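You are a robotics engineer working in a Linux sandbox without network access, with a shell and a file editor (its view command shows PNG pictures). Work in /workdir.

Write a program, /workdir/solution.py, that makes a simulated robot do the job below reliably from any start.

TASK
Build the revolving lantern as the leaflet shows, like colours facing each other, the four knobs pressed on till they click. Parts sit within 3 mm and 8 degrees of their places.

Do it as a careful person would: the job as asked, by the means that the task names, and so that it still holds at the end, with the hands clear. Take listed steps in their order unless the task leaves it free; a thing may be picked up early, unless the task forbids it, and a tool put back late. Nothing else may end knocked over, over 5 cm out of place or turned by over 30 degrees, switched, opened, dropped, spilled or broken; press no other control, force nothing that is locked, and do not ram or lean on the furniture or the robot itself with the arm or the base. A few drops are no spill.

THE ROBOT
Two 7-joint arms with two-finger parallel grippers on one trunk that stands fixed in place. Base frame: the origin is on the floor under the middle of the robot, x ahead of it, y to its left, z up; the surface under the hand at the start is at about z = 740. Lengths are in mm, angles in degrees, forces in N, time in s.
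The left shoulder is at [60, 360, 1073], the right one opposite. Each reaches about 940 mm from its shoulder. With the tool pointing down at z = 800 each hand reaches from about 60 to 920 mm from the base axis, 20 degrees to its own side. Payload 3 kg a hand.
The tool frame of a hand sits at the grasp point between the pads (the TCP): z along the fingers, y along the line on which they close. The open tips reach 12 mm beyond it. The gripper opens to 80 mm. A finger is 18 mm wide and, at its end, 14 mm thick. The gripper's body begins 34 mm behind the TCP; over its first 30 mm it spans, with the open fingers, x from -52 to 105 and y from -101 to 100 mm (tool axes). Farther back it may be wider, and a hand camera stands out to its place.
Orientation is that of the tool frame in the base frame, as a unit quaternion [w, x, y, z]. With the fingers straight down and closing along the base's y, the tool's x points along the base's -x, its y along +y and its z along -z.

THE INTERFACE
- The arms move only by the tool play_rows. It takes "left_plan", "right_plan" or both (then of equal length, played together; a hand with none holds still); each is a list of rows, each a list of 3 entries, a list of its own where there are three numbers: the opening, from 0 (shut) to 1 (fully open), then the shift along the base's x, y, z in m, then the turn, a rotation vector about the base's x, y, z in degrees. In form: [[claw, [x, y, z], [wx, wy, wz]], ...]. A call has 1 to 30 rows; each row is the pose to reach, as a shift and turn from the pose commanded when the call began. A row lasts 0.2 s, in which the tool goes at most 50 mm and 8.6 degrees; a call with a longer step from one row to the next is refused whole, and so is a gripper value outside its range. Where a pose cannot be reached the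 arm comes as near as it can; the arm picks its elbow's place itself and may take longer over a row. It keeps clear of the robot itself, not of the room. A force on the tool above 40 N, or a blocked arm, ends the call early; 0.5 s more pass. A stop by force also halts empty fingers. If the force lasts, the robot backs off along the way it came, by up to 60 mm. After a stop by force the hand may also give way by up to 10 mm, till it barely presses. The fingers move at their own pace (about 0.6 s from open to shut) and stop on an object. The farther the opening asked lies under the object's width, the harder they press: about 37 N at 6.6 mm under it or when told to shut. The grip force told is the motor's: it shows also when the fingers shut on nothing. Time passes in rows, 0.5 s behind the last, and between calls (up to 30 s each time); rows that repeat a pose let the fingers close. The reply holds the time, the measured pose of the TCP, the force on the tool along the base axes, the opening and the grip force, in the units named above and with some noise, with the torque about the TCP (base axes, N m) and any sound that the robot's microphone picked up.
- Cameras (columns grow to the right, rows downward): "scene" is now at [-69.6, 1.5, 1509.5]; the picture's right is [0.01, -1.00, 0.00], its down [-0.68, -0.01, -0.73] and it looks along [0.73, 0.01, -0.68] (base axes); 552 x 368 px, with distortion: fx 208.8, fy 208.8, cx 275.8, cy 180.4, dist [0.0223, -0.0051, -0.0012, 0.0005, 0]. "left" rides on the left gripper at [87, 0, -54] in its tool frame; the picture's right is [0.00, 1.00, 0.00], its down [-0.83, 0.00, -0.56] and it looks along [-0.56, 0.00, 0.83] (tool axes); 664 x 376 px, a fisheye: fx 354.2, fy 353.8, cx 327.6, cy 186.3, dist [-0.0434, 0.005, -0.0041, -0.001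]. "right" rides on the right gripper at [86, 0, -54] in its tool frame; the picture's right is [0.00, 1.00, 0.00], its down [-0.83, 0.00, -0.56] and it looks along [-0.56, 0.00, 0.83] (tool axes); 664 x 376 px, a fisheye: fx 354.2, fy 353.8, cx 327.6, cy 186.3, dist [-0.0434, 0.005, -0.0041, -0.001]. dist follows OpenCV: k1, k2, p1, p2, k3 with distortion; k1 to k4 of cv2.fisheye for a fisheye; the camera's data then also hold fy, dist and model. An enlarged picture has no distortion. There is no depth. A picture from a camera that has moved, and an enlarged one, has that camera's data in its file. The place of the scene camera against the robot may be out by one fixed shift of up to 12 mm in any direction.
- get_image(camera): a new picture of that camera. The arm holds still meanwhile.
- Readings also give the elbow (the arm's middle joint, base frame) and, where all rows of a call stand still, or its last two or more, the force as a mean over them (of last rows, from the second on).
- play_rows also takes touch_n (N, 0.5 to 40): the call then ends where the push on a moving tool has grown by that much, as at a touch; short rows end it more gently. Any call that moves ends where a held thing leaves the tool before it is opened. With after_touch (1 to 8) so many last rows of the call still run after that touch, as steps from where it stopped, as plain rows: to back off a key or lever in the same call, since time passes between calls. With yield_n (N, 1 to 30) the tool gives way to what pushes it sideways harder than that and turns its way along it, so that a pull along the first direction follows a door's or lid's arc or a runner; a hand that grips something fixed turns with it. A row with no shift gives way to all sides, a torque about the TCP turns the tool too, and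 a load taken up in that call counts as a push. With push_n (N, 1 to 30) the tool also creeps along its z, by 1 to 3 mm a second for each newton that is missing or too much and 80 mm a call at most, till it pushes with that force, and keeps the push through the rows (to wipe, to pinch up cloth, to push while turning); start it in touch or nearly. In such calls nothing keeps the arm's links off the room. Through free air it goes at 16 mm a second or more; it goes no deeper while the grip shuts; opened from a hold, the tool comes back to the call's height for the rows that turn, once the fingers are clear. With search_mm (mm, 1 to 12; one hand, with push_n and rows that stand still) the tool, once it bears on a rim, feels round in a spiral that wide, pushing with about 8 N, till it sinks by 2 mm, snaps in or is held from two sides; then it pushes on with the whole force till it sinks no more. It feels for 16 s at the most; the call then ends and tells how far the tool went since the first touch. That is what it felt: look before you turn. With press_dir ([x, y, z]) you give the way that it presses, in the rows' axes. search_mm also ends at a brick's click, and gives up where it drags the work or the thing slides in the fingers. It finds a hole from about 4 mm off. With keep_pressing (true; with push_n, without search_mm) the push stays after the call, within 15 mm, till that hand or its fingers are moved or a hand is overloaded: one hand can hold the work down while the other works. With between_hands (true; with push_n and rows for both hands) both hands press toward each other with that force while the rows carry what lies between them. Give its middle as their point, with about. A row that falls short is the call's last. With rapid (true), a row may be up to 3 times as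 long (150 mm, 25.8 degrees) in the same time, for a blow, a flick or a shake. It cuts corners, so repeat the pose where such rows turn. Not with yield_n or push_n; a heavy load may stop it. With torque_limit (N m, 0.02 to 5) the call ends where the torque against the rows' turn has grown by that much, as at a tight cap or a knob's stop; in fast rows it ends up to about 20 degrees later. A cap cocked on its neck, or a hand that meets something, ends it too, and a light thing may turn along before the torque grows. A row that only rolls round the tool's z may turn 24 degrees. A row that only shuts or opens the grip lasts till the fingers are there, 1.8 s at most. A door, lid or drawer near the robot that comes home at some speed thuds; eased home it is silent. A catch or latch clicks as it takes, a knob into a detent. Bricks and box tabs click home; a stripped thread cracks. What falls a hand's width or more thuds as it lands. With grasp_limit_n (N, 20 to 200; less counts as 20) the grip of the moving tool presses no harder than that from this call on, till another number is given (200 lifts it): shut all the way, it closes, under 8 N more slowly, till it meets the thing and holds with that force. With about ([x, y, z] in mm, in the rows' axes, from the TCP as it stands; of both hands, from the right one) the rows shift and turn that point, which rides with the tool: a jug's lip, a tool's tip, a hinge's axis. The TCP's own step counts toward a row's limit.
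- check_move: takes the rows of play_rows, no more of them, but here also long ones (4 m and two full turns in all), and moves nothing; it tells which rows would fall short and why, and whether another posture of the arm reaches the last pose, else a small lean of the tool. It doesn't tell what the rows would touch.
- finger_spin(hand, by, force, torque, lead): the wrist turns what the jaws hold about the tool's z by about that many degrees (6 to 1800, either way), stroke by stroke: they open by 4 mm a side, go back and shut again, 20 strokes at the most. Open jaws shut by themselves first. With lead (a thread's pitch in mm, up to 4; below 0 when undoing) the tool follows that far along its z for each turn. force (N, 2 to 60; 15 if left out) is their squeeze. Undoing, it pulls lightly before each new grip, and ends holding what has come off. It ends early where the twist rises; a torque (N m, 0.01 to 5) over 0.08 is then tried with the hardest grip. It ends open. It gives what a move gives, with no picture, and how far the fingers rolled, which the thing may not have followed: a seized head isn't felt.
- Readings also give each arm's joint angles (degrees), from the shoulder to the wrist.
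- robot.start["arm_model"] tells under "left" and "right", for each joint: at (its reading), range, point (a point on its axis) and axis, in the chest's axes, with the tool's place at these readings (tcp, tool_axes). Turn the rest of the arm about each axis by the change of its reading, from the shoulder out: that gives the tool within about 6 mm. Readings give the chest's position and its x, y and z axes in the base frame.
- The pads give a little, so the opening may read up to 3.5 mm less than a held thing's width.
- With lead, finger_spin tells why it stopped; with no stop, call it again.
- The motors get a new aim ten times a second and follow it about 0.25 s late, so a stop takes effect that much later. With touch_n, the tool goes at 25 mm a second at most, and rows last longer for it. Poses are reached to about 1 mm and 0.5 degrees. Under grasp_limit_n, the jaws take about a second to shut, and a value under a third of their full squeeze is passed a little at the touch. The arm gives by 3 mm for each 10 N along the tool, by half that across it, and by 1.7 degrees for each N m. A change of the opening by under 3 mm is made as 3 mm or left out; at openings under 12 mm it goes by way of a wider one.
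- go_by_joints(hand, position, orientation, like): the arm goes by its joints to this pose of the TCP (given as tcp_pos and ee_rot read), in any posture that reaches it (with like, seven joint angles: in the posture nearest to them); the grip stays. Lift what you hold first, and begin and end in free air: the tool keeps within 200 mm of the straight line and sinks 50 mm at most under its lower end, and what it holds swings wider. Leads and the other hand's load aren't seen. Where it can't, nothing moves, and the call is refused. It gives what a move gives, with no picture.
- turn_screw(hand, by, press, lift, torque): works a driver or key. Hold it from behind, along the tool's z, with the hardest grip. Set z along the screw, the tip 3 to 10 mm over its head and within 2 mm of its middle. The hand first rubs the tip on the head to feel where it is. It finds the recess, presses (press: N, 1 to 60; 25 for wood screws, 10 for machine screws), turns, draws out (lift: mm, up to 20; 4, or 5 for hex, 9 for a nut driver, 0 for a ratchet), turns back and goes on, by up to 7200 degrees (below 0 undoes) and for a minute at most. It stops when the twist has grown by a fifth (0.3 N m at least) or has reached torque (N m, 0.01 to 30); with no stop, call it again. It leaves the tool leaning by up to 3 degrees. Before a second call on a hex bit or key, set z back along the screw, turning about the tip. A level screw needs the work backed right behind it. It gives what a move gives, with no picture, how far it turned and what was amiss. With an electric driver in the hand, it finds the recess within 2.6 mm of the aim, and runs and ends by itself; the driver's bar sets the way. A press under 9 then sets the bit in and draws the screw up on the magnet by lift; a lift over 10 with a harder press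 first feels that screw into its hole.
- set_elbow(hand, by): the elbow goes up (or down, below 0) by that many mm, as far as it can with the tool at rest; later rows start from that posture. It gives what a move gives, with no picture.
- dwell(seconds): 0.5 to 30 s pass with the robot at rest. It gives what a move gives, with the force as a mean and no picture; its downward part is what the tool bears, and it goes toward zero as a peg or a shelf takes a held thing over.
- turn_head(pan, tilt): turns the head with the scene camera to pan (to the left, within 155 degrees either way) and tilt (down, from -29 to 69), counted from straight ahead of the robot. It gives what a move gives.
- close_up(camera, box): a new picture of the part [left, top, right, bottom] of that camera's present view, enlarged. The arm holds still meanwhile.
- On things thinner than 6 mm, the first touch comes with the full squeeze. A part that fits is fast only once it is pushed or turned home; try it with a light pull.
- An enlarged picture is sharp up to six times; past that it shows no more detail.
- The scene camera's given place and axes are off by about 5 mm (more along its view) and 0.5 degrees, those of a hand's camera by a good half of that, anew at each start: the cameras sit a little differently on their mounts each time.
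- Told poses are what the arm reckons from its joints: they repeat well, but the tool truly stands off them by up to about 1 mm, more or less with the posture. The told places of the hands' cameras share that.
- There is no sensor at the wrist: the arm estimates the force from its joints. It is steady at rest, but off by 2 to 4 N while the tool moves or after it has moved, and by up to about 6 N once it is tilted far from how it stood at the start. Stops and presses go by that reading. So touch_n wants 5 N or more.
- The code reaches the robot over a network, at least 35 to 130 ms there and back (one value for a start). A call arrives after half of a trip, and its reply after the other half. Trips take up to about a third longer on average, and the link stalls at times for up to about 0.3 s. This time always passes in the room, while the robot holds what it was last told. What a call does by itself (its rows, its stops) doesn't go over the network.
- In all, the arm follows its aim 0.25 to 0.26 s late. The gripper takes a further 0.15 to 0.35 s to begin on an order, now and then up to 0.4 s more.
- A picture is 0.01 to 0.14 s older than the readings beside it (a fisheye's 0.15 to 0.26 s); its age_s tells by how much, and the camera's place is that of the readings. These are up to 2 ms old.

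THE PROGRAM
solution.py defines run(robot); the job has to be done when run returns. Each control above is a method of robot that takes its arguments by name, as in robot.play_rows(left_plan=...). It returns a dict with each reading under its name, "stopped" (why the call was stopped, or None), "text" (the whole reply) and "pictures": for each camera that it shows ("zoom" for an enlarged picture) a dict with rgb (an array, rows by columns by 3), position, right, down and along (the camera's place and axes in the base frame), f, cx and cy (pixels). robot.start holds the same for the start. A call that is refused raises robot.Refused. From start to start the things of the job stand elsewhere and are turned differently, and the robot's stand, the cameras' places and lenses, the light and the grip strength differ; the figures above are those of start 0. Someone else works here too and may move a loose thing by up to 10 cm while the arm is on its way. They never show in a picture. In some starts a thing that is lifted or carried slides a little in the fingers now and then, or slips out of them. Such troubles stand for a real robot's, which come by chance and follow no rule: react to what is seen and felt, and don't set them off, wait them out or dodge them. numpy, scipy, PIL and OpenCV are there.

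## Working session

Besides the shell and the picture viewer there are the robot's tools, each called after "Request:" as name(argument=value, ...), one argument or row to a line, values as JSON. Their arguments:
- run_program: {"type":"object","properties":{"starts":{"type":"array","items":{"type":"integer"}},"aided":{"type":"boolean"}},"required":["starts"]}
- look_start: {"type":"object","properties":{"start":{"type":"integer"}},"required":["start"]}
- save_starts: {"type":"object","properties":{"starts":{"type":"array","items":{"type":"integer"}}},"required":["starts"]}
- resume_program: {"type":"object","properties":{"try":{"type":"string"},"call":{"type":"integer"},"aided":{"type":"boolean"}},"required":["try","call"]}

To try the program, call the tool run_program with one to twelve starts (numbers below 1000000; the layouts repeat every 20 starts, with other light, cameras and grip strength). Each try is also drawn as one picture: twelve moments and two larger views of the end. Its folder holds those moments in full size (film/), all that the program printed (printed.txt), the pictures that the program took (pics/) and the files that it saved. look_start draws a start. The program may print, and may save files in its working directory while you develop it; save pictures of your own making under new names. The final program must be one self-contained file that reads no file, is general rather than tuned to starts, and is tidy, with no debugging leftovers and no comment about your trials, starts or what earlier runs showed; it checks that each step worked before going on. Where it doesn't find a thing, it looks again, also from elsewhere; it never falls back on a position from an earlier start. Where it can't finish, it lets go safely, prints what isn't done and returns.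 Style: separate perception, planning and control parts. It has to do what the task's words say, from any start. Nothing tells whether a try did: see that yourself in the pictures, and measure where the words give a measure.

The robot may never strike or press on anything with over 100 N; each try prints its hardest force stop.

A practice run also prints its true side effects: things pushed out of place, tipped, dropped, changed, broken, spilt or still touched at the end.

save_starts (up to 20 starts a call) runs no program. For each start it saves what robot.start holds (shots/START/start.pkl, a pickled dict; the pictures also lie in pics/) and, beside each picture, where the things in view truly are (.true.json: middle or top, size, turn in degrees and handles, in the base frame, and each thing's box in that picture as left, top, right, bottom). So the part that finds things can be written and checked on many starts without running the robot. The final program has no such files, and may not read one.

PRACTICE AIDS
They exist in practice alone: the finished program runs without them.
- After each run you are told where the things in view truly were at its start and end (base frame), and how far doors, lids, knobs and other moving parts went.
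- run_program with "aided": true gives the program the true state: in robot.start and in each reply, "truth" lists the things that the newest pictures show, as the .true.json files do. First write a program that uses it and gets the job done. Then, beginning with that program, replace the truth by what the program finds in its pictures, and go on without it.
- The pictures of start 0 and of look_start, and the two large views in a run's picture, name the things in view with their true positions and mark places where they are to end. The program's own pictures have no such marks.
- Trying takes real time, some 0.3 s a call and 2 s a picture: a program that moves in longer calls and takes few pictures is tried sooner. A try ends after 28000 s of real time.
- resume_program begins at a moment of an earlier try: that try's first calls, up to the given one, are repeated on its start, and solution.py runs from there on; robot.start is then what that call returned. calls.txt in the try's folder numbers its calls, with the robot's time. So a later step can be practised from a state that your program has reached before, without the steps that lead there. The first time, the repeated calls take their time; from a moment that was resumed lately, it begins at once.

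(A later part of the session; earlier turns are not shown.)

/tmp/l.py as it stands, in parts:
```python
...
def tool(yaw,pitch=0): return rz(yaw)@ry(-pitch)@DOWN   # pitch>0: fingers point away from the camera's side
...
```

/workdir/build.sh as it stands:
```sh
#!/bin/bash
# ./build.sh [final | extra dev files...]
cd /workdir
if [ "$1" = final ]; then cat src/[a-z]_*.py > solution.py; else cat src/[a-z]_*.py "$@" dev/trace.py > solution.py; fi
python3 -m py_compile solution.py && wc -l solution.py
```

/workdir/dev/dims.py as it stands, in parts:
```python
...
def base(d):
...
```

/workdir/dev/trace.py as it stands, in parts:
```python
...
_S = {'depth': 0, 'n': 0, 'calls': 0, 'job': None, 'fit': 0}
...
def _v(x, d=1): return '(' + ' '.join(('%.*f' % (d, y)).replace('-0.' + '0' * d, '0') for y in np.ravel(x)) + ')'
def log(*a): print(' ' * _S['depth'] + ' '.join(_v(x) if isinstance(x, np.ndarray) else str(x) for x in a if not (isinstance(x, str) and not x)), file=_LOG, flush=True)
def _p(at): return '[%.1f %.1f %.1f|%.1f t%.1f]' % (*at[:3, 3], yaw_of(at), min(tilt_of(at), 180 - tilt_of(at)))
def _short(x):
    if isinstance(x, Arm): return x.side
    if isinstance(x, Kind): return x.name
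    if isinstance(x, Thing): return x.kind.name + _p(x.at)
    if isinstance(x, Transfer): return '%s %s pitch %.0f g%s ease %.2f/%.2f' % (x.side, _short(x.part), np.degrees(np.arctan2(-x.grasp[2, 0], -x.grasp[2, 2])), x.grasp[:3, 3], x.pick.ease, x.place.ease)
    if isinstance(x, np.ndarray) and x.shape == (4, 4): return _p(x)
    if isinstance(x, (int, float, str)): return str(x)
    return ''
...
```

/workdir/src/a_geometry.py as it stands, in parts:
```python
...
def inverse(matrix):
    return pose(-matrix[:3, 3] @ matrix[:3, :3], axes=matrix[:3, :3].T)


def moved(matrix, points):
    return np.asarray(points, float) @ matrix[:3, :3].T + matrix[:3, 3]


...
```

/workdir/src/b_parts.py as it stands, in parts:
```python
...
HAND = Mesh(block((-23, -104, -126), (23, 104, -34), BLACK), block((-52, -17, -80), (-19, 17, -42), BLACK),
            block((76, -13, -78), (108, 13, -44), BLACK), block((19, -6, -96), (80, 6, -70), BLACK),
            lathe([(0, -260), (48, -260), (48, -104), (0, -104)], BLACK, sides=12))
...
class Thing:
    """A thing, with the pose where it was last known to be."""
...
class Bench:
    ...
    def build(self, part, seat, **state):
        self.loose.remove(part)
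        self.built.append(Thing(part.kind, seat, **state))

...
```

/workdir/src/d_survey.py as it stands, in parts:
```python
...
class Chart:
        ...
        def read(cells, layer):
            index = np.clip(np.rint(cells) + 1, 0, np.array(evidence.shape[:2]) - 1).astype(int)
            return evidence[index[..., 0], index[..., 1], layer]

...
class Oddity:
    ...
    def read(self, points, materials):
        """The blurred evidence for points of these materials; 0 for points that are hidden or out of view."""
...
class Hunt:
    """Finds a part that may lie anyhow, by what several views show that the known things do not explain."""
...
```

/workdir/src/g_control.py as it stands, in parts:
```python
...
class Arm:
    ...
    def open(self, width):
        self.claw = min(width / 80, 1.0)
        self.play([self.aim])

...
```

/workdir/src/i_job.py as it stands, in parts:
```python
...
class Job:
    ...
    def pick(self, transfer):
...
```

```bash
cd /workdir && cat src/g_control.py src/h_scout.py
```

```text
# =============================================================================
# Control: one arm's moves
# =============================================================================

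class Setback(Exception):
    """A step did not work; it may be tried again."""


def paced(path, step=36.0, swing=7.0):
    """Row poses along a path, starting and ending gently."""
    costs = [max(distance(a, b) / step, angle_between(a, b) / swing, 1e-6) for a, b in zip(path, path[1:])]
    marks = np.r_[0, np.cumsum(costs)]
    count = int(np.ceil(marks[-1] + 1))
    speeds = np.ones(count)
    speeds[[0, -1]] = 0.5
    places = np.interp(np.cumsum(speeds) / speeds.sum() * marks[-1], marks, np.arange(len(path)))
    pairs = [(min(int(place), len(path) - 2), place) for place in places]
    return [blend(path[k], path[k + 1], place - k) for k, place in pairs]


class Arm:
    """`tool` is the hand's measured pose; `aim` follows the commanded one, from which the rows are counted."""

    def __init__(self, robot, side):
        self.robot, self.side = robot, side
        self.model = ArmModel(robot.start, side)
        self.camera = HandCamera(robot, side)
        self.claw, self.clicks = 1.0, 0
        self.part, self.hold = None, None     # what it carries, and that part's pose in the tool frame
        self.opening = 80.0                   # how wide the fingers stood before they last shut
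        self._note(robot.start)
        self.aim = self.tool

    def _note(self, reply):
        self.tool = told_tool(reply, self.side)
        self.width = reply[self.side + "_grip_width"]
        self.joints = np.array(reply[self.side + "_joint angles"], float)
        self.clicks += any(line.startswith("heard") and ("snap" in line or "click" in line)
                           for line in reply["text"].splitlines())

    def _follow(self, last, stopped):
        way = (last - self.aim)[:3, 3]
        share = (self.tool - self.aim)[:3, 3] @ way / max(way @ way, 1e-6) if stopped else 1.0
        aimed = blend(self.aim, last, share)
        agrees = distance(aimed, self.tool) < 2 and angle_between(aimed, self.tool) < 1
        self.aim = blend(aimed, self.tool, 0.3) if agrees else self.tool

    def _batch(self, poses):
        return list(itertools.takewhile(lambda at: angle_between(self.aim, at) < 100, poses[:30]))

    def play(self, poses, **options):
        """Runs one row for each pose; gives the reason why it stopped early, or None."""
        while poses:
            batch = self._batch(poses)
            rows = [[self.claw, ((at - self.aim)[:3, 3] / 1000).tolist(), turn_between(self.aim, at).tolist()]
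                    for at in batch]
            reply = self.robot.play_rows(**{self.side + "_plan": rows}, **options)
            stopped, poses = reply["stopped"], poses[len(batch):]
            self._note(reply)
            if poses and not stopped:
                self.aim = batch[-1]
            else:
                self._follow(batch[-1], stopped)
            if self.part and ("left the tool" in (stopped or "") or self.width < 0.4 * self.part.kind.width):
                part = self.drop_load()
                part.astray = True
                raise Setback(f"the {part.kind.name} slipped out of the {self.side} hand")
            if stopped:
                return stopped
        return None

    def take_load(self, part, hold):
        self.part, self.hold, part.held = part, hold, True

    def drop_load(self):
        """Notes that the part is no longer in the hand, and gives it."""
        part, self.part = self.part, None
        part.at, part.held, part.rack = self.tool @ self.hold, False, None
        return part

    def skin(self):
        """Points on the hand and its load, in the tool frame; the load may hang lower than believed."""
        carried = [moved(self.hold, mesh_skin(self.part.kind.mesh)) - drop * self.tool[2, :3]
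                   for drop in (0, SLIDE_ALLOWANCE) if self.part]
        return np.concatenate([HAND_SKIN, finger_skin(max(self.width, 80 * self.claw)), *carried])

    def aloft(self, relief, tool):
        """The pose straight above `tool` where the hand and its load are at the cruising level."""
        points = moved(tool, self.skin())
        return raised(tool, max(relief.climb(points), relief.lift(points, 6.0), 0))

    def withdraw(self, relief):
        """Opens empty fingers a little and rises straight out from among the things."""
        if not self.part and self.claw == 0:
            self.open(self.opening)
        if distance(self.aloft(relief, self.aim), self.aim) > 5:
            self.glide(self.aloft(relief, self.aim))

    def travel(self, relief, target, rest=2):
        """Goes over everything on the table to a pose in free air."""
        rows = paced(plan_route(self.model, relief, self.aim, target, self.skin()))
        rows += [target] * rest
        while rows:
            leg = self._batch(rows)
            stopped, rows = self.play(leg), rows[len(leg):]
            if stopped:
                raise Setback(f"the {self.side} hand did not get through: {stopped}")
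            self.raise_elbow()
        if distance(self.tool, target) > 8:
            raise Setback(f"the {self.side} hand did not get through: out of reach")

    def raise_elbow(self):
        """Brings the elbow back up where it has wandered to the side, with the tool at rest."""
        (wanted,), spare = self.model.solve([self.aim])
        if spare > 0 and abs(self.joints[2] - wanted[2]) > 25:
            self._note(self.robot.set_elbow(hand=self.side, by=300))
            if abs(self.joints[2] - wanted[2]) > 25 and self.model.detour(self.joints, wanted) < 6:
                self.swing_to(self.aim, wanted)

    def swing_to(self, target, posture):
        x, y, z, w = Rotation.from_matrix(target[:3, :3]).as_quat()
        self._note(self.robot.go_by_joints(hand=self.side, position=target[:3, 3].tolist(), orientation=[w, x, y, z],
                                           like=posture.tolist()))
        self._follow(target, None)

    def glide(self, target, step=20.0, rest=1):
        return self.play(paced([self.aim, target], step) + [target] * rest)

    def rise(self, height, step=20.0):
        return self.glide(raised(self.aim, height), step, rest=2)

    def lower(self, depth, careful=(), touch=7.0):
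        """Goes straight down, slowly within the `careful` ranges of depth, and stops at a touch."""
        depths = [0.0]
        while depths[-1] < depth:
            ahead = min([start for start, end in careful if end > depths[-1]], default=depth) - depths[-1]
            depths.append(min(depths[-1] + np.clip(ahead, 1.5, 20), depth))
        return self.play([raised(self.aim, -down) for down in depths[1:]], touch_n=touch)

    def descend(self, target):
        """Goes over a pose and feels its way down to it."""
        stopped = self.glide(raised(target, self.aim[2, 3] - target[2, 3])) or self.lower((self.aim - target)[2, 3])
        if stopped and distance(self.tool, target) > 2.5:
            self.rise(20)
            raise Setback(f"the {self.side} hand met something on its way down")

    def sink(self, level, until, enough, careful):
        """Goes down to `until` mm above a level, slowly within the `careful` ranges of height; gives the height left.

        After a touch it goes on as long as that gains ground and it is not yet as low as `enough`.
        """
        height = self.tool[2, 3] - level
        while True:
            stopped = self.lower(height - until, [(height - top, height - bottom) for top, bottom in careful])
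            before, height = height, self.tool[2, 3] - level
            if not stopped or height < enough or before - height < 1:
                return height

    def press(self, force):
        self.play([self.aim] * 10, push_n=force, press_dir=[0, 0, -1])

    def open(self, width):
        self.claw = min(width / 80, 1.0)
        self.play([self.aim])

    def shut(self, squeeze=200.0):
        self.opening, self.claw = 80 * self.claw, 0.0
        self.play([self.aim] * 2, grasp_limit_n=squeeze)

    def feels(self, widths):
        return widths[0] < self.width < widths[1]

    def blinds(self, own):
        """The hand and its load as they hide things from its own camera, or from another."""
        load = [(self.part.kind.mesh, self.tool @ self.hold)] if self.part else []
        return [(finger_mesh(self.width), self.tool)] + ([] if own else [(HAND, self.tool)]) + load


# =============================================================================
# Control: taking the cameras about, so that the belief about the bench stays true
# =============================================================================

PARKS = {"left": pose((430, 540, 1080), axes=tool_axes(0)), "right": pose((430, -520, 1080), axes=tool_axes(0))}
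WATCH_HEADINGS = {"left": -55.0, "right": 55.0}
SEARCH_SPOTS = [np.array((x, y, TABLE_Z)) for y in (0, 250, -250, 500, -480) for x in (630, 870)]


class Scout:
    def __init__(self, robot, arms, bench):
        self.arms, self.bench = arms, bench
        self.head = HeadCamera(robot)

    def other(self, arm):
        return next(other for other in self.arms if other is not arm)

    def relief(self, without=None):
        return Relief(self.bench.bodies(without))

    def look(self, arm, *bodies):
        view = arm.camera.view(arm.tool, np.concatenate([moved(at, mesh.corners) for mesh, at in bodies]))
        view.blinds = arm.blinds(own=True) + self.other(arm).blinds(own=False)
        return view

    def park(self, *arms):
        for arm in arms or self.arms:
            if distance(arm.tool, PARKS[arm.side]) > 10:
                arm.withdraw(self.relief())
                arm.travel(self.relief(), PARKS[arm.side], rest=0)

    def free_view(self, arm, target, options):
        """The tool pose for the first free one of these (reach, heading, pitch) round the target, or None."""
        tools = [viewpoint(arm.camera.mount, target, *option) for option in options]
        return first_free(arm.model, self.relief(), tools)

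    def go_to(self, arm, tool):
        if distance(tool, arm.tool) > 25 or angle_between(tool, arm.tool) > 5:
            arm.withdraw(self.relief())
            arm.claw = 1.0
            arm.travel(self.relief(), tool)

    def go_to_view(self, arm, target, options):
        tool = self.free_view(arm, target, options)
        if tool is not None:
            self.go_to(arm, tool)
        return tool is not None

    def keep_watch(self, arm, clear_of=None):
        """Posts an idle hand where its camera overlooks the lantern cornerwise, unless the other hand needs the room."""
        base, wanted = self.bench.base.at, WATCH_HEADINGS[arm.side]
        off_corner = wrapped(wanted - yaw_of(base) - 45, 90)
        options = [(reach, heading, pitch, 58 - pitch)
                   for heading in (wanted - off_corner + np.clip(off_corner, -13, 13), wanted)
                   for reach in (440, 400, 480) for pitch in (32, 24, 40)]
        tool = None if arm.part else self.free_view(arm, base[:3, 3] + 110 * UP, options)
        if tool is None or (clear_of is not None and np.linalg.norm((tool - clear_of)[:2, 3]) < 290):
            self.park(arm)
        else:
            self.go_to(arm, tool)

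    def nearer_arm(self, spot):
        return min(self.arms, key=lambda arm: np.linalg.norm(arm.model.shoulder - spot) + 1000 * bool(arm.part))

    # ---- the whole table --------------------------------------------------------

    def look_round(self):
        """Finds everything anew: from the head, and with a hand's camera what the head does not see."""
        bench = self.bench
        self.park()
        for thing in bench.on_table():
            thing.lost = True
        find_lost(self.head.views(), bench)
        for thing in bench.fixtures:
            if thing.at[:2, 3].any() and bench.laden(thing) is thing.kind.mesh:
                thing.lost = False
        last_seen = [thing.at[:3, 3] for thing in bench.missing() if thing.at[0, 3] > SEARCH_LOW[0]]
        for spot in last_seen + SEARCH_SPOTS:
            if bench.missing():
                self.search_about(self.nearer_arm(spot), spot)
        for part in bench.missing():
            part.astray = part in bench.loose
        if bench.missing():
            raise Setback("not found: " + ", ".join(thing.kind.name for thing in bench.missing()))

    def search_about(self, arm, spot):
        self.park(self.other(arm))
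        bearing = arm.model.bearing(pose(spot))
        if self.go_to_view(arm, spot, [(reach, bearing, pitch, 30) for pitch in (-10, 5, 20) for reach in (450, 400)]):
            view = arm.camera.view(arm.tool, spot[None], border=230)
            view.blinds = arm.blinds(own=True)
            find_lost([view], self.bench)

    def views_round(self, arm, spot, reach, border, part):
        """Pictures of a place from three sides, if possible from where nothing hides it."""
        bearing, relief, views = arm.model.bearing(pose(spot)), self.relief(without=part), []

        def hidden(option):
            eye = (viewpoint(arm.camera.mount, spot, *option) @ arm.camera.mount)[:3, 3]
            return relief.lift(spot + np.outer(np.arange(25, 250, 4.0), unit(eye - spot)), 1.5) > 0

        for swings, pitches in (((-60, -35, -85), (5, -10, 20)), ((0, 20, -20), (-15, -28, 0, 15)),
                                ((60, 35, 85), (5, -10, 20))):
            options = [(reach + more, bearing + swing, pitch, 30)
                       for more in (0, 50, 110) for swing in swings for pitch in pitches]
            if self.go_to_view(arm, spot, sorted(options, key=hidden)):
                views.append(arm.camera.view(arm.tool, spot[None], border))
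                views[-1].blinds = arm.blinds(own=True)
        return views

    def hunt(self, part):
        """Finds a stray part, however it lies: first from afar, then from close by."""
        mesh, last = part.kind.mesh, np.r_[part.at[:2, 3], TABLE_Z]
        for spot in [last] * int(last[0] > 400) + sorted(SEARCH_SPOTS, key=lambda spot: np.linalg.norm(spot - last)):
            arm = self.nearer_arm(spot)
            self.park(self.other(arm))
            views = self.views_round(arm, spot, 420, 200, part)
            at, merit = Hunt(views, self.bench, part).about(spot) if views else (None, 0)
            if merit > 0.5:
                part.at, part.astray = at, False
                views = self.views_round(arm, moved(at, mesh.centre), 210 + mesh.radius, 30 + mesh.radius, part) or views
                at, merit = Hunt(views, self.bench, part).near(at)
                if merit > 0.6:
                    self.bench.settle(part, at)
                    return
                part.astray = True
        raise Setback(f"the {part.kind.name} is not to be found")

    def calibrate(self):
        """Measures how the three cameras truly sit, by looking at the bare base."""
        for arm in self.arms:
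            self.calibrate_hand(arm)
            self.keep_watch(arm)
        self.track_lantern([self.look(arm, self.bench.base.body) for arm in self.arms])
        if not self.head.calibrate(self.bench.base.at):
            raise Setback("the head's camera does not see the base")

    def calibrate_hand(self, arm):
        base, views, fits = self.bench.base, [], []
        inward = 1 if arm.side == "right" else -1
        for reach, swing, pitch in ((400, 75, 0), (330, 20, 0), (400, -35, 0), (430, 20, 28)):
            bearing = arm.model.bearing(base.at)
            self.go_to_view(arm, base.at[:3, 3] + 45 * UP, [
                (reach + more, bearing + inward * swing * share, pitch + lean)
                for share in (1, 0.8, 0.5) for lean in (0, 12, 24) for more in (0, 50)])
            view = self.look(arm, base.body, (BASE.mesh, base.at @ pose(yaw=45)))
            if not views:
                found = Chart([view]).find(BASE.mesh, (*base.at[:2, 3] - 60, -90), (*base.at[:2, 3] + 60, 90))
                base.at = base.at if found is None else found
            views.append(view)
            fits.append(fit_pose([view], BASE.mesh, base.at, (5, 5, 4, 0.5, 0.5, 0.8), None, self.bench.surroundings()))
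            if fits[-1].support < 0.5:
                raise Setback("the base is not where it stood")
        found = arm.camera.calibrate(views, fits)
        if found is None:
            raise Setback("the views of the base do not agree")
        base.at = found

    def sort_panels(self, arm):
        """Looks at the panels' faces at a slant and tells the two red ones from the two yellow ones."""
        panels = [part for part in self.bench.loose if part.kind is PANEL]
        rack = panels[0].rack
        for swings in ((50, 40, -40), (-35, 25), (70, 30)):
            self.go_to_view(arm, rack.at[:3, 3] + 80 * UP, [(reach, yaw_of(rack.at) + swing, pitch) for swing in swings
                                                            for pitch in (5, 18) for reach in (330, 400)])
            view = self.look(arm, *[panel.body for panel in panels])
            for panel in panels:
                panel.at = fit_pose([view], PANEL.mesh, panel.at, (3, 3, 0.1, 2, 0.1, 1.5), frame=panel.at,
                                    others=self.bench.bodies(panel)).at
            shares, counts = np.array([redness(view, self.bench, panel) for panel in panels]).T
            order = np.argsort(shares)
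            if counts.min() >= 15 and shares[order[2]] - shares[order[1]] > 0.25:
                for rank, index in enumerate(order):
                    panels[index].kind = RED_PANEL if rank >= 2 else YELLOW_PANEL
                return
        raise Setback("the panels' colours could not be told")

    # ---- close measurements -----------------------------------------------------

    def track_lantern(self, views):
        """Updates where the lantern stands, and lays the views true to it."""
        believed = self.bench.base.at
        for spread in (2.0, 8.0):
            fit = fit_lantern(views, self.bench, (spread, spread, 0, 0, 0, spread / 2))
            self.bench.base.at = pose((*fit.at[:2, 3], TABLE_Z), yaw_of(fit.at))
            if max([anchor(view, self.bench) for view in views]) > 0.45:
                return
            self.bench.base.at = believed
        raise Setback("the lantern is not where it stood")

    def locate(self, arm, part):
        """Measures with the hand's own camera just where a loose part stands."""
        fit = fit_loose(self.look(arm, part.body), self.bench, part)
        if fit.support < 0.4:
            part.note_miss()
            raise Setback(f"the {part.kind.name} is not where it stood")
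        part.at = fit.at

    def lantern_views(self, arm, body):
        """Pictures of the lantern and of one more body from both hands, laid true to the lantern."""
        lookers = [arm] if self.other(arm).part else [self.other(arm), arm]
        views = [self.look(looker, body, self.bench.base.body) for looker in lookers]
        self.track_lantern(views)
        return views

    def measure_hold(self, arm):
        """Measures how the part sits in the fingers above the lantern."""
        kind, held = arm.part.kind, arm.tool @ arm.hold
        views = self.lantern_views(arm, (kind.mesh, held))
        for view in views:
            view.blinds = [(mesh, at) for mesh, at in view.blinds if mesh is not kind.mesh]
        fit = fit_held(views, self.bench, kind, arm.tool, held)
        if fit.support < 0.45:
            raise Setback(f"the {kind.name} does not sit in the fingers as it should")
        arm.hold = inverse(arm.tool) @ fit.at

    def is_seated(self, arm, part):
        """Whether a built part is seen to sit where it should."""
        views = self.lantern_views(arm, (part.kind.mesh, self.bench.base.at @ part.at))
        at = self.bench.base.at @ part.at
        for play in (0.5, 1.5):
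            spread = play * np.array([1, 1, 1, 1, 1, 1 if part.kind.period else 0])
            fit = fit_pose(views, part.kind.mesh, at, spread, at, self.bench.bodies(part))
            if fit.support > 0.35 and sits_at(part.kind, fit.at, at, slack=3.0):
                if part.kind is TOP:
                    part.at = inverse(self.bench.base.at) @ fit.at
                return True
        return False
```

```bash
cd /workdir && cat src/i_job.py dev/trace.py dev/f4.py dev/common.py
```

```text
# =============================================================================
# The job
# =============================================================================

# Where a part catches on the rim, it is tried at these offsets along its own x and y.
PECKS = np.array([(0, 0, 0), (0, 0.7, 0), (0, -0.7, 0), (0.8, 0, 0), (-0.8, 0, 0)])


class Job:
    PATIENCE = 30             # how many steps may go by without any headway

    def __init__(self, robot):
        self.robot, self.bench = robot, Bench()
        self.arms = {side: Arm(robot, side) for side in ("left", "right")}
        self.models = [arm.model for arm in self.arms.values()]
        self.scout = Scout(robot, list(self.arms.values()), self.bench)
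        self.calibrated, self.surveyed = False, False
        self.site = None

    def holder(self):
        return next((arm for arm in self.arms.values() if arm.part), None)

    def free_models(self):
        return [arm.model for arm in self.arms.values() if not arm.part]

    # ---- taking a part and putting it down --------------------------------------

    def close_in(self, arm, part, grasp):
        """Looks at the part from above everything, and again from close by; ends with the fingers round it."""
        kind, relief, mount = part.kind, self.scout.relief(), arm.camera.mount
        middle, headroom = moved(part.at, kind.mesh.centre), part.top + 26 - (part.at @ grasp)[2, 3]
        lookout = lengthwise(raised(part.at @ grasp, headroom), -25 - 0.8 * kind.span)
        if kind in PANELS:
            across = part.at[:3, 1]
            lookout = shifted(lookout, 80 * across * np.sign(across @ (arm.model.shoulder - middle)))
        arm.travel(relief, arm.aloft(relief, in_sight(mount, arm.aloft(relief, lookout), middle)))
        self.scout.locate(arm, part)
        nearer = raised(part.at @ grasp, headroom + 0.8 * kind.span)
        if kind not in PANELS and arm.tool[2, 3] > nearer[2, 3] + 40 and distance(in_sight(mount, nearer, middle), nearer) < 25:
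            arm.descend(nearer)
            self.scout.locate(arm, part)
        arm.descend(part.at @ grasp)

    def pick(self, transfer):
        arm, part, grip = self.arms[transfer.side], transfer.part, transfer.grip
        self.scout.keep_watch(self.scout.other(arm), clear_of=grip.stance.tool)
        arm.withdraw(self.scout.relief())
        part.at, arm.claw = grip.stance.part, grip.opening / 80
        self.close_in(arm, part, inverse(part.at) @ grip.stance.tool)
        arm.shut(part.kind.squeeze)
        if not arm.feels(grip.widths):
            arm.withdraw(self.scout.relief())
            part.note_miss()
            raise Setback(f"the fingers missed the {part.kind.name}")
        arm.take_load(part, grip.hold)
        part.misses = 0
        way_out = 30 * UP if part.fallen else LIFTS.get(part.kind, 30) * part.at[:3, 2]
        if arm.glide(shifted(arm.aim, way_out), step=10, rest=0):
            raise Setback(f"the {part.kind.name} did not come up")
        return arm

    def put_down(self, arm, spot):
        """Sets the held part down by touch. Unless it was taken and left upright, it is looked for afterwards."""
        part, relief, target = arm.part, self.scout.relief(), spot @ inverse(arm.hold)
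        unsure = part.fallen or part.misses > 0 or tilt_of(spot) > 8
        self.scout.keep_watch(self.scout.other(arm), clear_of=target)
        arm.travel(relief, arm.aloft(relief, target))
        arm.glide(raised(target, arm.aim[2, 3] - target[2, 3]))
        height = arm.sink(target[2, 3], -5, 2.0, careful=[(10, -5)])
        if height > SLIDE_ALLOWANCE + 5:
            arm.rise(20)
            raise Setback(f"something is in the way of the {part.kind.name}")
        self.let_go(arm)
        part.at, part.astray, part.misses = spot, unsure or height > 4, 0

    def let_go(self, arm):
        part = arm.drop_load()
        arm.open(arm.opening)
        arm.rise(part.top + 26 - arm.tool[2, 3] + (ROD_TOP - BASE_FLOOR - POST_LENGTH if part.kind is POST else 0))

    def carry(self, transfer):
        self.put_down(self.pick(transfer), transfer.place.part)

    def set_aside(self, part, keep_out=()):
        """Stands a part on a free spot; one that has fallen among other things is first laid out in the open."""
        models = self.free_models()
        transfer = plan_stand(models, self.bench, part, keep_out)
        if not transfer and part.fallen:
            transfer = plan_rescue(models, self.bench, part, keep_out)
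        if not transfer:
            part.note_miss()
            raise Setback(f"the {part.kind.name} cannot be stood on a free spot")
        self.carry(transfer)

    # ---- bringing the base within reach ------------------------------------------

    def base_is_at(self, site):
        base = self.bench.base.at
        return site is not None and distance(base, site) < 12 and angle_between(base, site) < 5

    def draw_base_near(self):
        """One step toward having the base where both arms reach all round it."""
        site, in_way = plan_site(self.models, self.bench)
        if in_way:
            self.set_aside(in_way[0], [swept_by_base(self.bench.base.at, site)])
        elif not self.base_is_at(site):
            self.slide_base(site)
        if self.base_is_at(site):
            self.site = self.bench.base.at

    def slide_base(self, site):
        base, relief = self.bench.base, self.scout.relief()
        plans = [(self.arms[model.side], *plan) for model in self.free_models()
                 if (plan := plan_slide(model, relief, self.bench, site))]
        if not plans:
            raise Setback("the base is out of reach")
        arm, grasp, width = max(plans, key=lambda plan: plan[2])
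        self.scout.keep_watch(self.scout.other(arm), clear_of=site @ grasp)
        arm.withdraw(relief)
        arm.claw = (width + 10) / 80
        arm.travel(relief, arm.aloft(relief, raised(base.at @ grasp, 40)))
        self.scout.lantern_views(arm, base.body)
        arm.descend(base.at @ grasp)
        arm.shut()
        if arm.feels(jaw_readings(width)):
            arm.glide(shifted(arm.aim, (site - base.at)[:3, 3]), step=6)
            base.at = pose((*(arm.tool @ inverse(grasp))[:2, 3], TABLE_Z), yaw_of(base.at))
        arm.open(arm.opening)
        arm.glide(arm.aloft(relief, raised(arm.aim, 40)), rest=2)
        self.scout.lantern_views(arm, base.body)

    # ---- building ---------------------------------------------------------------

    def line_up(self, arm, seat, height):
        """Brings the held part to `height` above its seat, by what the cameras show."""
        for _ in range(3):
            self.scout.measure_hold(arm)
            target = raised(self.bench.base.at @ seat @ inverse(arm.hold), height)
            if distance(target, arm.tool) < 3 and angle_between(target, arm.tool) < 2:
                break
            arm.glide(target, rest=2)

    def feel_in(self, arm, seat, pecks):
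        """Lowers the held part into its seat and tells whether it got there."""
        kind, hold = arm.part.kind, arm.hold
        careful = [(kind.entry + 4, kind.entry - 5), (8, -6)]
        for offset in pecks:
            seated = self.bench.base.at @ seat @ pose(offset) @ inverse(hold)
            arm.glide(raised(seated, arm.aim[2, 3] - seated[2, 3]), rest=2)
            height = arm.sink(seated[2, 3], kind.entry - 5, kind.proud, careful)
            if kind in PANELS:
                self.scout.measure_hold(arm)
                if angle_between(hold, arm.hold) > 1.5 or distance(hold, arm.hold) > 3:
                    return False
            if height < kind.entry - 3.5:
                return arm.sink(seated[2, 3], -6, kind.proud, careful) < kind.proud
            arm.rise(kind.entry + 4 - height, step=10)
        return False

    def insert(self, arm, seat):
        kind, relief = arm.part.kind, self.scout.relief()

        def seated():
            return self.bench.base.at @ seat @ inverse(arm.hold)

        hover = kind.entry + 9
        hover += max(relief.lift(moved(raised(self.bench.base.at @ seat, hover), mesh_skin(kind.mesh)), 4.5), 0)
        arm.travel(relief, arm.aloft(relief, raised(seated(), hover + SLIDE_ALLOWANCE)))
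        self.scout.keep_watch(self.scout.other(arm))
        self.scout.measure_hold(arm)
        arm.descend(raised(seated(), hover))
        for widening in (1.0, 2.2, 1.5):
            self.line_up(arm, seat, hover)
            if self.feel_in(arm, seat, widening * PECKS):
                return
            arm.rise(seated()[2, 3] + hover - arm.aim[2, 3])
        raise Setback(f"the {kind.name} would not go in")

    def go_on_with(self, arm):
        """Builds the held part in; if it is not due, or will not go in as it is held, it is put down."""
        part, clicks = arm.part, arm.clicks
        seat = plan_seat(arm.model, self.bench, part.kind, arm.hold)
        if seat is not None and (part.misses < 2 or not part.kind.stands):
            part.misses += 1
            self.insert(arm, seat)
            self.bench.build(part, seat, clicked=arm.clicks > clicks)
            self.let_go(arm)
            self.check(arm, self.bench.built[-1])
        elif not part.kind.stands and not self.base_is_at(self.site):
            self.draw_base_near()
        else:
            self.put_down(arm, plan_release(arm.model, self.bench, part, arm.hold))

    def add_part(self):
        """Takes a part of the kind that is due; where no grasp leads to a seat, it is first stood up elsewhere."""
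        kind, _ = self.bench.due()
        fallen = [part for part in self.bench.at_rest() if part.kind is kind and part.fallen]
        if transfer := plan_step(self.models, self.bench):
            self.go_on_with(self.pick(transfer))
        elif transfer := plan_relay(self.models, self.bench):
            self.carry(transfer)
        elif fallen:
            self.set_aside(min(fallen, key=lambda part: part.misses))
        else:
            self.site = None
            raise Setback(f"no grasp serves for the {kind.name}")

    def press_on(self, knob):
        """Presses on the knob's tip with shut fingers till it clicks, or is found to be home already."""
        base, relief = self.bench.base, self.scout.relief()
        plan = plan_press(self.models, relief, base.at @ knob.at)
        if not plan:
            raise Setback("a knob is out of reach")
        arm, touch = self.arms[plan[0]], inverse(base.at) @ plan[1]
        self.scout.keep_watch(self.scout.other(arm))
        arm.travel(relief, raised(base.at @ touch, 25))
        arm.shut()
        self.scout.lantern_views(arm, base.body)
        arm.descend(raised(base.at @ touch, 8))
        clicks, home = arm.clicks, (base.at @ touch)[2, 3]
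        before = arm.sink(home, -6, 4.0, careful=[(8, -6)])
        for force in (20, 30, 30):
            if arm.clicks == clicks and before > -4:
                arm.press(force)
        arm.press(2)
        after, knob.misses, knob.checked = arm.tool[2, 3] - home, knob.misses + 1, False
        gave_way = before - after > 0.7 * KNOB_STROKE
        knob.clicked = arm.clicks > clicks or (abs(after) < 2.5 and (gave_way or knob.misses > 1))
        arm.rise(25)
        self.check(arm, knob)

    def check(self, arm, part):
        """Looks at a built part; if it is not seen in its place, it counts as astray."""
        part.checked = self.scout.is_seated(arm, part)
        if not part.checked:
            self.bench.built.remove(part)
            self.bench.loose.append(Thing(part.kind, self.bench.base.at @ part.at, astray=True))

    # ---- choosing what to do next -----------------------------------------------

    def next_step(self):
        bench, scout = self.bench, self.scout
        strays = [part for part in bench.loose if part.astray and not part.held]
        unchecked = [part for part in bench.built if not part.checked]
        if not self.surveyed:
            scout.look_round()
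            self.surveyed = True
        elif not self.calibrated:
            scout.calibrate()
            self.calibrated, self.surveyed = True, False
        elif strays:
            scout.hunt(strays[0])
        elif any(part.kind is PANEL for part in bench.loose):
            scout.sort_panels(self.arms["right"])
        elif self.holder():
            self.go_on_with(self.holder())
        elif unchecked:
            for arm in self.arms.values():
                scout.keep_watch(arm)
            self.check(self.arms["left"], unchecked[0])
        elif not self.base_is_at(self.site):
            self.draw_base_near()
        elif self.unpressed():
            self.press_on(self.unpressed()[0])
        else:
            self.add_part()

    def unpressed(self):
        return [part for part in self.bench.built if part.kind is KNOB and not part.clicked]

    def left_to_do(self):
        return ([f"put in a {kind.name}" for kind, _ in self.bench.pending()]
                + [f"check a {part.kind.name}" for part in self.bench.built if not part.checked]
                + ["press a knob home" for _ in self.unpressed()])

    def attempt(self, step):
        """Runs a step; after a setback nothing is taken to be where it was."""
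        try:
            step()
        except (Setback, self.robot.Refused) as setback:
            print("Setback:", setback)
            self.surveyed = False

    def wind_up(self):
        """Leaves the hands empty and clear of the table, and tells what is not done."""
        for _ in range(3):
            if arm := self.holder():
                self.attempt(lambda: self.put_down(arm, plan_release(arm.model, self.bench, arm.part, arm.hold)))
        self.attempt(self.scout.park)
        print("Not done: " + "; ".join(self.left_to_do()) if self.left_to_do() else "The lantern is built.")

    def carry_out(self):
        fewest, idle = np.inf, 0
        while self.left_to_do() and idle < self.PATIENCE:
            self.attempt(self.next_step)
            left = len(self.left_to_do()) + len(self.bench.pending())
            fewest, idle = min(fewest, left), 0 if left < fewest else idle + 1
        self.wind_up()


def run(robot):
    Job(robot).carry_out()


# ---- development trace (never part of the final program) ----
import time as _time, pickle as _pickle, traceback as _tb, os as _os
np.set_printoptions(precision=2, suppress=True, linewidth=220)
_S = {'depth': 0, 'n': 0, 'calls': 0, 'job': None, 'fit': 0}
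_LOG = open('log.txt', 'w')
def _v(x, d=1): return '(' + ' '.join(('%.*f' % (d, y)).replace('-0.' + '0' * d, '0') for y in np.ravel(x)) + ')'
def log(*a): print(' ' * _S['depth'] + ' '.join(_v(x) if isinstance(x, np.ndarray) else str(x) for x in a if not (isinstance(x, str) and not x)), file=_LOG, flush=True)
def _p(at): return '[%.1f %.1f %.1f|%.1f t%.1f]' % (*at[:3, 3], yaw_of(at), min(tilt_of(at), 180 - tilt_of(at)))
def _short(x):
    if isinstance(x, Arm): return x.side
    if isinstance(x, Kind): return x.name
    if isinstance(x, Thing): return x.kind.name + _p(x.at)
    if isinstance(x, Transfer): return '%s %s pitch %.0f g%s ease %.2f/%.2f' % (x.side, _short(x.part), np.degrees(np.arctan2(-x.grasp[2, 0], -x.grasp[2, 2])), x.grasp[:3, 3], x.pick.ease, x.place.ease)
    if isinstance(x, np.ndarray) and x.shape == (4, 4): return _p(x)
    if isinstance(x, (int, float, str)): return str(x)
    return ''
def _wrap(cls, name):
    f = getattr(cls, name)
    def g(self, *a, **k):
        log(name, *[_short(x) for x in a]); _S['depth'] += 1
        if cls is Job: _S['job'] = self
        try: return f(self, *a, **k)
        except Setback as e:
            if not getattr(e, 'told', 0): log('SETBACK', e); e.told = 1
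            raise
        finally: _S['depth'] -= 1
    setattr(cls, name, g)
for _c in (Job, Scout):
  for _n, _f in list(vars(_c).items()):
    if callable(_f) and _n not in ('other', 'relief', 'look', 'go_to_view', 'choose', 'keep_watch', 'track_lantern', 'carry_out', 'next_step', 'base_is_at', 'lantern_views', 'park', 'locate', 'measure_hold', 'is_seated', 'holder', 'done', 'check', 'line_up', 'let_go', 'note_slips') and not _n.startswith('_') and not _f.__code__.co_flags & 0x20: _wrap(_c, _n)
class _Pk(_pickle.Pickler):
    def persistent_id(s, o):
        if isinstance(o, _Robot): return 'robot'
        if isinstance(o, Kind): return next(k for k, v in globals().items() if v is o and k.isupper())
        if type(o).__name__ in ('Job', 'Arm', 'ArmModel', 'HandCamera', 'HeadCamera', 'Bench', 'Thing', 'Lookout', 'Watch') or type(o).__module__ == Job.__module__:
            first = id(o) not in s.seen; s.seen[id(o)] = o
            return (type(o).__name__, id(o), dict(vars(o)) if first else None)
class _Un(_pickle.Unpickler):
    def persistent_load(s, p):
        if p == 'robot': return s.robot
        if isinstance(p, str): return globals()[p]
        c = globals()[p[0]]; o = s.seen.setdefault(p[1], c.__new__(c))
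        if p[2] is not None: vars(o).update(p[2])
        return o
def _checkpoint(job):
    with open('ck%d.pkl' % (_S['calls'] + _S.get('offset', 0)), 'wb') as f: p = _Pk(f); p.seen = {}; p.dump(job)
    log('== CK', _S['calls'] + _S.get('offset', 0), 'built', len(job.bench.built), 't%.0f' % _S.get('t', 0))
def _restore(robot, blob, offset):
    import io, base64, zlib
    u = _Un(io.BytesIO(zlib.decompress(base64.b64decode(blob)))); u.robot = robot; u.seen = {}
    _S['offset'] = offset; open('offset', 'w').write(str(offset)); return u.load()
def _ck(name):
    f = getattr(Job, name)
    def g(self, *a, **k): _checkpoint(self); return f(self, *a, **k)
    setattr(Job, name, g)
_ck('next_step')
_fit_pose = fit_pose
def fit_pose(views, mesh, guess, spread, frame=None, others=()):
    f = _fit_pose(views, mesh, guess, spread, frame, others)
    import sys
    who = sys._getframe(1).f_code.co_name
    if who in ('<listcomp>', 'find') or not guess[:3, 3].any(): return f
    name = next((k.name for k in globals().values() if isinstance(k, Kind) and k.mesh is mesh), 'lantern')
    _S['fit'] += 1
    log('F%d' % _S['fit'], name, [getattr(v, 'n', 0) for v in views], 'sup %.2f' % f.support, 'd', offset_between(guess, f.at), _p(f.at), '|| sd', _v(np.sqrt(np.diag(f.covariance)), 2))
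    def enc(m): return next((k for k, v in globals().items() if isinstance(v, Kind) and v.mesh is m), None) or ('HAND' if m is HAND else list(m.pieces))
    _pickle.dump(dict(views=[dict(n=v.n, camera=v.camera, gains=v.gains, blinds=[(enc(m), a) for m, a in v.blinds]) for v in views], mesh=enc(mesh), guess=guess, spread=spread, frame=frame, others=[(enc(m), a) for m, a in others], at=f.at), _S['fits'])
    _S['fits'].flush()
    return f
_S['fits'] = open('fits.pkl', 'wb')
_cu = Camera._close_ups
def _close_ups(self, boxes):
    V = _cu(self, boxes)
    for k, v in enumerate(V): v.n, v.gains = _S['calls'] - len(V) + 1 + k, self.gains
    return V
Camera._close_ups = _close_ups
class _Robot:
    def __init__(s, r): s._r = r; s.start = r.start; s.Refused = r.Refused
    def __getattr__(s, name):
        f = getattr(s._r, name)
        def g(**k):
            _S['calls'] += 1
            r = f(**k)
            if name == 'close_up' and 'heard' in r['text']: log('HEARD', r['text'][-60:])
            if 'truth' in r: _S['truth'] = r['truth']
            _S['t'] = r.get('time_s', 0)
            for side in ('left', 'right'):
                if side + '_plan' in k or k.get('hand') == side:
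                    rows = k.get(side + '_plan')
                    o = {a: b for a, b in k.items() if not a.endswith('_plan')}
                    log('#%d' % (_S['calls'] + _S.get('offset', 0)), side[0].upper(), *(('n%d' % len(rows), 'c%.2f' % rows[-1][0], np.array(rows[-1][1]) * 1000) if rows else (name,)), *['%s=%s' % (a[:5], b) for a, b in o.items() if not isinstance(b, list)], '>', np.array(r[side + '_tcp_pos']), 'w%.1f' % r[side + '_grip_width'], 'F' + _v(r[side + '_force'], 0), 'STOP' if r['stopped'] else '', *[l[-70:] for l in r['text'].split('\n') if l.startswith('heard')], '|| q' + _v(r[side + '_joint angles'], 0), 't%.0f' % r['time_s'])
                    if _S.get('verbose'): log('TEXT', repr([l for l in r['text'].split('\n') if not any(w in l for w in ('joint', 'elbow', 'chest', 'ee_rot', 'head', 'tcp', 'grip', 'left_', 'torque', 'time_s'))]), [x for x in r if x not in ('text','pictures')] if _S.pop('keys', 0) else '')
                    if r['stopped'] and 'changed by' not in r['stopped']: log('WHY', r['stopped'][:130])
            return r
        return g
_run = run
def run(robot):
    t = _time.process_time(); w = _time.time()
    try: _run(_Robot(robot))
    except Exception as e: log(_tb.format_exc()); print('EXC', repr(e)[:150])
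    log('cpu %.0f wall %.0f' % (_time.process_time() - t, _time.time() - w)); print('calls', _S['calls'], 'cpu %.0f wall %.0f' % (_time.process_time() - t, _time.time() - w))
exec(open('/workdir/dev/common.py').read())
class R_:
    def __init__(s,st): s.start=st
def bench_of(s):
    b=Bench(); T=truth(s); get=lambda k:[at for kk,at in T if kk is k]
    b.base.at=pose(get(BASE)[0][:3,3],wrapped(yaw_of(get(BASE)[0]),180))
    P=np.array([a[:3,3] for a in get(POST)]); yaw=wrapped(yaw_of(get(POST)[0]),90)
    sp=get(SPINDLE)[0][:3,3] if get(SPINDLE) else None
    d=P[np.argmax(P[:,1])]-P[np.argmin(P[:,1])]; yaw=np.degrees(np.arctan2(-d[0],d[1]))
    c=P.mean(0)-turn([0,0,yaw])@[0,27,0]; b.relocate(b.fixtures[0],pose((*c[:2],740),yaw))
    P=np.array([a[:3,3] for a in get(RED_PANEL)]); b.relocate(b.fixtures[1],pose((*P.mean(0)[:2],740),yaw_of(get(RED_PANEL)[0])))
    b.fixtures[2].at=pose((960,20,740))
    for k in (TOP,WHEEL,LIGHT,KNOB):
        A=get(k)
        for i,p in enumerate([p for p in b.loose if p.kind is k]): p.at=A[i] if i<len(A) else pose((560,-60+50*i,740))
    for i,p in enumerate([p for p in b.loose if p.kind is PANEL]): p.kind=(RED_PANEL,YELLOW_PANEL)[(i+s)%2]
    return b
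def simulate(s,steps=range(17)):
    st=pickle.load(open(f'shots/{s}/start.pkl','rb')); b=bench_of(s); M=[ArmModel(st,k) for k in('left','right')]
    t0=time.time(); was=b.base.at; site,way=plan_site(M,b); t0=time.time()-t0
    sl=max([p[1] for m in M if (p:=plan_slide(m,Relief(b.bodies()),b,site))],default=0); b.base.at=site
    for t in way: t.at=next(free_spots(b,t,[swept_by_base(was,site)],t.at[:2,3]))
    out=f'{s:2d} {t0:.0f}s ({was[0,3]:.0f},{was[1,3]:.0f},{yaw_of(was):.0f})->({site[0,3]:.0f},{site[1,3]:.0f}) w{sl:.0f} '+''.join(t.kind.name[0] for t in way)
    f=lambda c:' %s%d:%.1f'%(c.side[0],np.degrees(np.arctan2(-c.grasp[2,0],-c.grasp[2,2])).round(),c.ease)
    for i,(kind,seat) in enumerate(STEPS):
        c=None
        if i in steps:
            c=plan_step(M,b)
            if not c and (r:=plan_relay(M,b)): out+=' relay'+f(r); r.part.at=r.place.part; r.part.rack=None; c=plan_step(M,b)
            out+=' |'*(i in(2,4,8,12,13))+(f(c) if c else ' XXX')
        b.loose.remove(c.part if c else next(p for p in b.loose if p.kind is kind)); b.built.append(Thing(kind,seat))
    return out.replace(':0.',':.').replace(':1.0','')
if __name__=='__main__':
    from multiprocessing import Pool
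    import functools
    for o in Pool(2).imap(functools.partial(simulate,steps=eval(sys.argv[1])),eval(sys.argv[2]) if len(sys.argv)>2 else range(20)): print(o,flush=True)
import sys,glob,json,pickle,time,os
sys.path.insert(0,'/workdir/dev'); import rect
for _f in sorted(glob.glob('/workdir/src/[a-z]_*.py')): exec(compile(open(_f).read(),_f,'exec'))
np.set_printoptions(precision=2,suppress=True,linewidth=200)
def overlay(view,bodies,up=1,count=900,col=(0,255,255)):
    im=cv2.resize((view.rgb[:,:,::-1]*300).clip(0,255).astype(np.uint8),None,fx=up,fy=up,interpolation=cv2.INTER_CUBIC)
    for k,(m,at) in enumerate(bodies):
        if not view.shows(moved(at,m.corners)).any(): continue
        o=Outline(view,m,at,bodies[:k]+bodies[k+1:],count)
        for p,c in zip(o.pixels,o.coloured):
            q=np.rint((p+.5)*up-.5).astype(int); im[q[1],q[0]]=col if c else (255,0,255)
    return im
KINDS={'lantern base':BASE,'lantern post':POST,'lantern panel':RED_PANEL,'tea light':LIGHT,'lantern spindle':SPINDLE,'shadow wheel':WHEEL,'lantern top':TOP,'lantern knob':KNOB}
def truth(s):
    seen={}
    for f in glob.glob(f'/workdir/shots/{s}/pics/*.true.json'):
        for t in json.load(open(f))['things']: seen[(t['name'],tuple(t['centre']))]=t
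    return [(KINDS[t['name']],pose(t['centre'][:2]+[t['foot_top_z'][0]],t['yaw']+(0 if 'panel' in t['name'] else 90))) for t in seen.values()]
def load_ck(run,call=None):
    d=glob.glob('/workdir/runs/'+run+'*')[0]
    if call is None: call=max(int(f.split('ck')[-1][:-4]) for f in glob.glob(d+'/ck*.pkl'))
    class U(pickle.Unpickler):
        def persistent_load(s,p):
            if p=='robot': return None
            if isinstance(p,str): return globals()[p]
            c=globals()[p[0]]; o=s.seen.setdefault(p[1],c.__new__(c))
            if p[2] is not None: vars(o).update(p[2])
            return o
    u=U(open(f'{d}/ck{call}.pkl','rb')); u.seen={}; return u.load()
```

```bash
cd /workdir && python3 - <<'E'
import re
t=open('dev/trace.py').read()
t=t.replace("""    if isinstance(x, Transfer): return '%s %s pitch %.0f g%s ease %.2f/%.2f' % (x.side, _short(x.part), np.degrees(np.arctan2(-x.grasp[2, 0], -x.grasp[2, 2])), x.grasp[:3, 3], x.pick.ease, x.place.ease)""",
"""    if isinstance(x, Transfer):
        g = x.grip.stance.tool
        return '%s %s pitch %.0f g%s o%.0f ease %.2f/%.2f' % (x.side, _short(x.part), np.degrees(np.arctan2(-g[2, 0], -g[2, 2])), _v(inverse(x.grip.hold)[:3, 3], 0), x.grip.opening, x.grip.stance.ease, x.place.ease)""")
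t=t.replace("""'let_go', 'note_slips')""","""'let_go', 'free_view', 'go_to', 'nearer_arm', 'free_models', 'unpressed', 'left_to_do', 'attempt', 'close_in')""")
t=t.replace("""if who in ('<listcomp>', 'find') or""","""if who in ('<listcomp>', 'find', '_judge') and sys._getframe(2).f_code.co_name != 'fit_loose' or""")
t=t.replace("""_S['fits'] = open('fits.pkl', 'wb')""","""_S['fits'] = open('fits.pkl', 'wb')
_near = Hunt.near
def _near2(self, guess):
    at, merit = _near(self, guess)
    _S['fit'] += 1
    log('F%d' % _S['fit'], 'HUNT', self.kind.name, [v.n for v in self.views], 'merit %.2f' % merit, _p(at), 'z', _v(at[:3, 2], 2), 'mid', moved(at, self.kind.mesh.centre))
    def enc(m): return next((k for k, v in globals().items() if isinstance(v, Kind) and v.mesh is m), None) or ('HAND' if m is HAND else list(m.pieces))
    _pickle.dump(dict(views=[dict(n=v.n, camera=v.camera, gains=v.gains, blinds=[(enc(m), a) for m, a in v.blinds]) for v in self.views], mesh=enc(self.kind.mesh), guess=guess, spread=None, frame=None, others=[(enc(m), a) for m, a in self.bodies], at=at), _S['fits'])
    _S['fits'].flush()
    return at, merit
Hunt.near = _near2""")
open('dev/trace.py','w').write(t)
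t=open('dev/f4.py').read()
t=t.replace("np.arctan2(-c.grasp[2,0],-c.grasp[2,2])","np.arctan2(-c.grip.stance.tool[2,0],-c.grip.stance.tool[2,2])")
t=t.replace("b.loose.remove(c.part if c else next(p for p in b.loose if p.kind is kind)); b.built.append(Thing(kind,seat))","b.build(c.part if c else next(p for p in b.loose if p.kind is kind), inverse(b.base.at)@c.place.part if c else seat)")
open('dev/f4.py','w').write(t)
E
./build.sh && export OMP_NUM_THREADS=1 && time python3 dev/f4.py "range(17)" 2>&1 | tail -30; awk 'length>120{print FILENAME": "FNR}' src/*.py
```

```text
2583 solution.py
 0 1s (743,8,0)->(717,8) w22 k l4:.3 l4:.3 | l15 l0 | l20 l-35:.5 l20:.6 l25:.6 | r25:.7 r15:.9 r20:.9 r15 | r0:.9 | r20:.6 l20:.6 l27:.1 l0
 1 1s (721,43,5)->(708,17) w22 k l4:.3 l4:.3 | l20:.6 l0 | l20:.6 l-25:.5 l20:.6 l20 | r25:.6 r15:.9 r15 r15 | r0:.9 | l0 r0:.6 l0 l0
 2 1s (741,18,-22)->(715,18) w22  l4:.3 l4:.3 | l25:.1 l0 | l-25:.5 l15:.6 l20:.6 l20 | r15 r15 r15:.6 r15 | r0 | l10 l10:.9 l10:.5 l0
 3 3s (765,55,9)->(700,16) w22 kkk l4:.3 l4:.2 | l15 l0 | l20:.7 l-35:.8 l20 l20 | r30:.4 r15:.9 r20:.7 r15 | r0:.9 | l10 r0:.7 l0 l0
 4 1s (787,81,-3)->(709,55) w22 kk l4:.3 l4:.3 | l15 l0 | l20 l15:.6 l20:.6 l20 | r25:.5 r15 r15:.9 r15 | r0 | l0 l10 l0 l0
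 5 1s (793,68,14)->(689,16) w22 kk l4:.3 l4:.1 | l20:.6 l0 | l20:.6 l15:.6 l20 l20 | r20:.5 r15:.9 r15 r15:.6 | r0:.9 | l0:.5 r0:.8 l0 l0
 6 1s (721,20,-9)->(721,20) w22  l4:.3 l4:.3 | l20:.6 l0 | l30:.6 l-25:.5 l20:.6 l20 | r20:.7 r15 r15 r15 | r0 | l20:.6 l20:.6 l0 l0
 7 2s (741,77,9)->(702,12) w22 k l4:.3 r4:.3 | l15 l0 | l20:.6 l-25:.9 l20 l20 | r25:.6 r15:.9 r15 r15 | r0:.9 | l0 r0:.7 l0:.6 l0
 8 14s (754,81,6)->(689,55) w22 kkk l4:.3 l4:.3 | l15 l0 | l20:.6 l15:.6 l20:.7 l20 | r25:.6 r15:.9 r15 r35:.1 | r0:.9 | l0 r0:.6 l0 l0
 9 2s (781,27,18)->(690,-12) w22 kk l4:.3 l8:.1 | l20:.6 l0 | l20:.6 l-35:.5 l20 l20 | r15:.6 r15:.9 r15 r15 | r0 | l0 r0:.6 r0 l0
10 1s (745,20,-6)->(719,7) w22 k l4:.3 l4:.3 | l25:.6 l0 | l20:.6 l-25:.5 l20:.6 l20 | r20:.8 r15 r15 r15 | r0 | l0:.5 r0:.9 l0 l0
11 1s (740,22,-36)->(714,9) w22  l4:.3 l4:.3 | l15 l0 | l15:.5 l15:.5 l20 l20 | r15 r15 r25:.5 r15 | r0 | l10:.7 l10 XXX l0
12 2s (795,65,-13)->(717,65) w22 tkk l4:.3 l4:.3 | l15 l0 | l20:.5 l15:.6 l20 l20 | r25:.8 r15 r25:.7 r-15:.9 | r0:.6 | l0:.6 r0:.6 l0 l0
13 2s (795,65,-16)->(743,26) w22 k l4:.3 l4:.3 | l15 l0 | l-25:.5 l-25:.5 l20:.6 l20:.5 | r25:.7 r-15:.5 r25:.7 r15 | r10 | l10:.7 l20:.6 l0 l0
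14 1s (767,14,15)->(702,-12) w22 k l4:.3 l4:.1 | l25:.2 l0 | l20:.6 l-35:.5 l20:.7 l20 | r25:.5 r15:.9 r15 r15 | r0 | l0 r0:.7 XXX l0
15 15s (715,47,3)->(702,21) w22 k l4:.3 l4:.3 | l15 l0 | l20:.7 l15:.6 l20 l20 | r20:.6 r35:.1 r20:.6 r15 | r0:.9 | l0 l10:.8 l0 l0
16 2s (798,51,-27)->(733,12) w6  l4:.3 l4:.3 | l15 l0 | l15:.6 l-25:.5 l20 l20 | r15 r15 r30:.6 r15 | r0 | l20:.6 r0 l0 l0
17 2s (753,12,-6)->(727,-1) w22 k l4:.3 l4:.3 relay l40:.9 | l15 l0:.6 | l15:.6 l-25:.5 l20:.6 l20 | r20:.6 r-15:.3 r15 r15 | r0 | l10 r0:.8 l0 l0
18 1s (789,60,19)->(672,34) w22 kkk l4:.3 relay l4 r4:.3 | l15 l0 | l20:.8 l15:.6 l20 l20 | r20:.5 r15:.9 r35:.3 r15 | r0 | l0 r0:.8 l0:.6 l0
19 1s (751,20,32)->(660,20) w22 kkk l4:.3 l4:.3 | l15 l0 | l20:.6 l15:.6 l20:.6 l20 | r15:.5 r15:.9 r15 r15 | r0 | l0 r0:.9 l0 l0
src/f_planning.py: 334
src/f_planning.py: 357
src/h_scout.py: 52
src/h_scout.py: 123
src/i_job.py: 41
real	1m4.667s
user	2m2.100s
sys	0m3.968s
```

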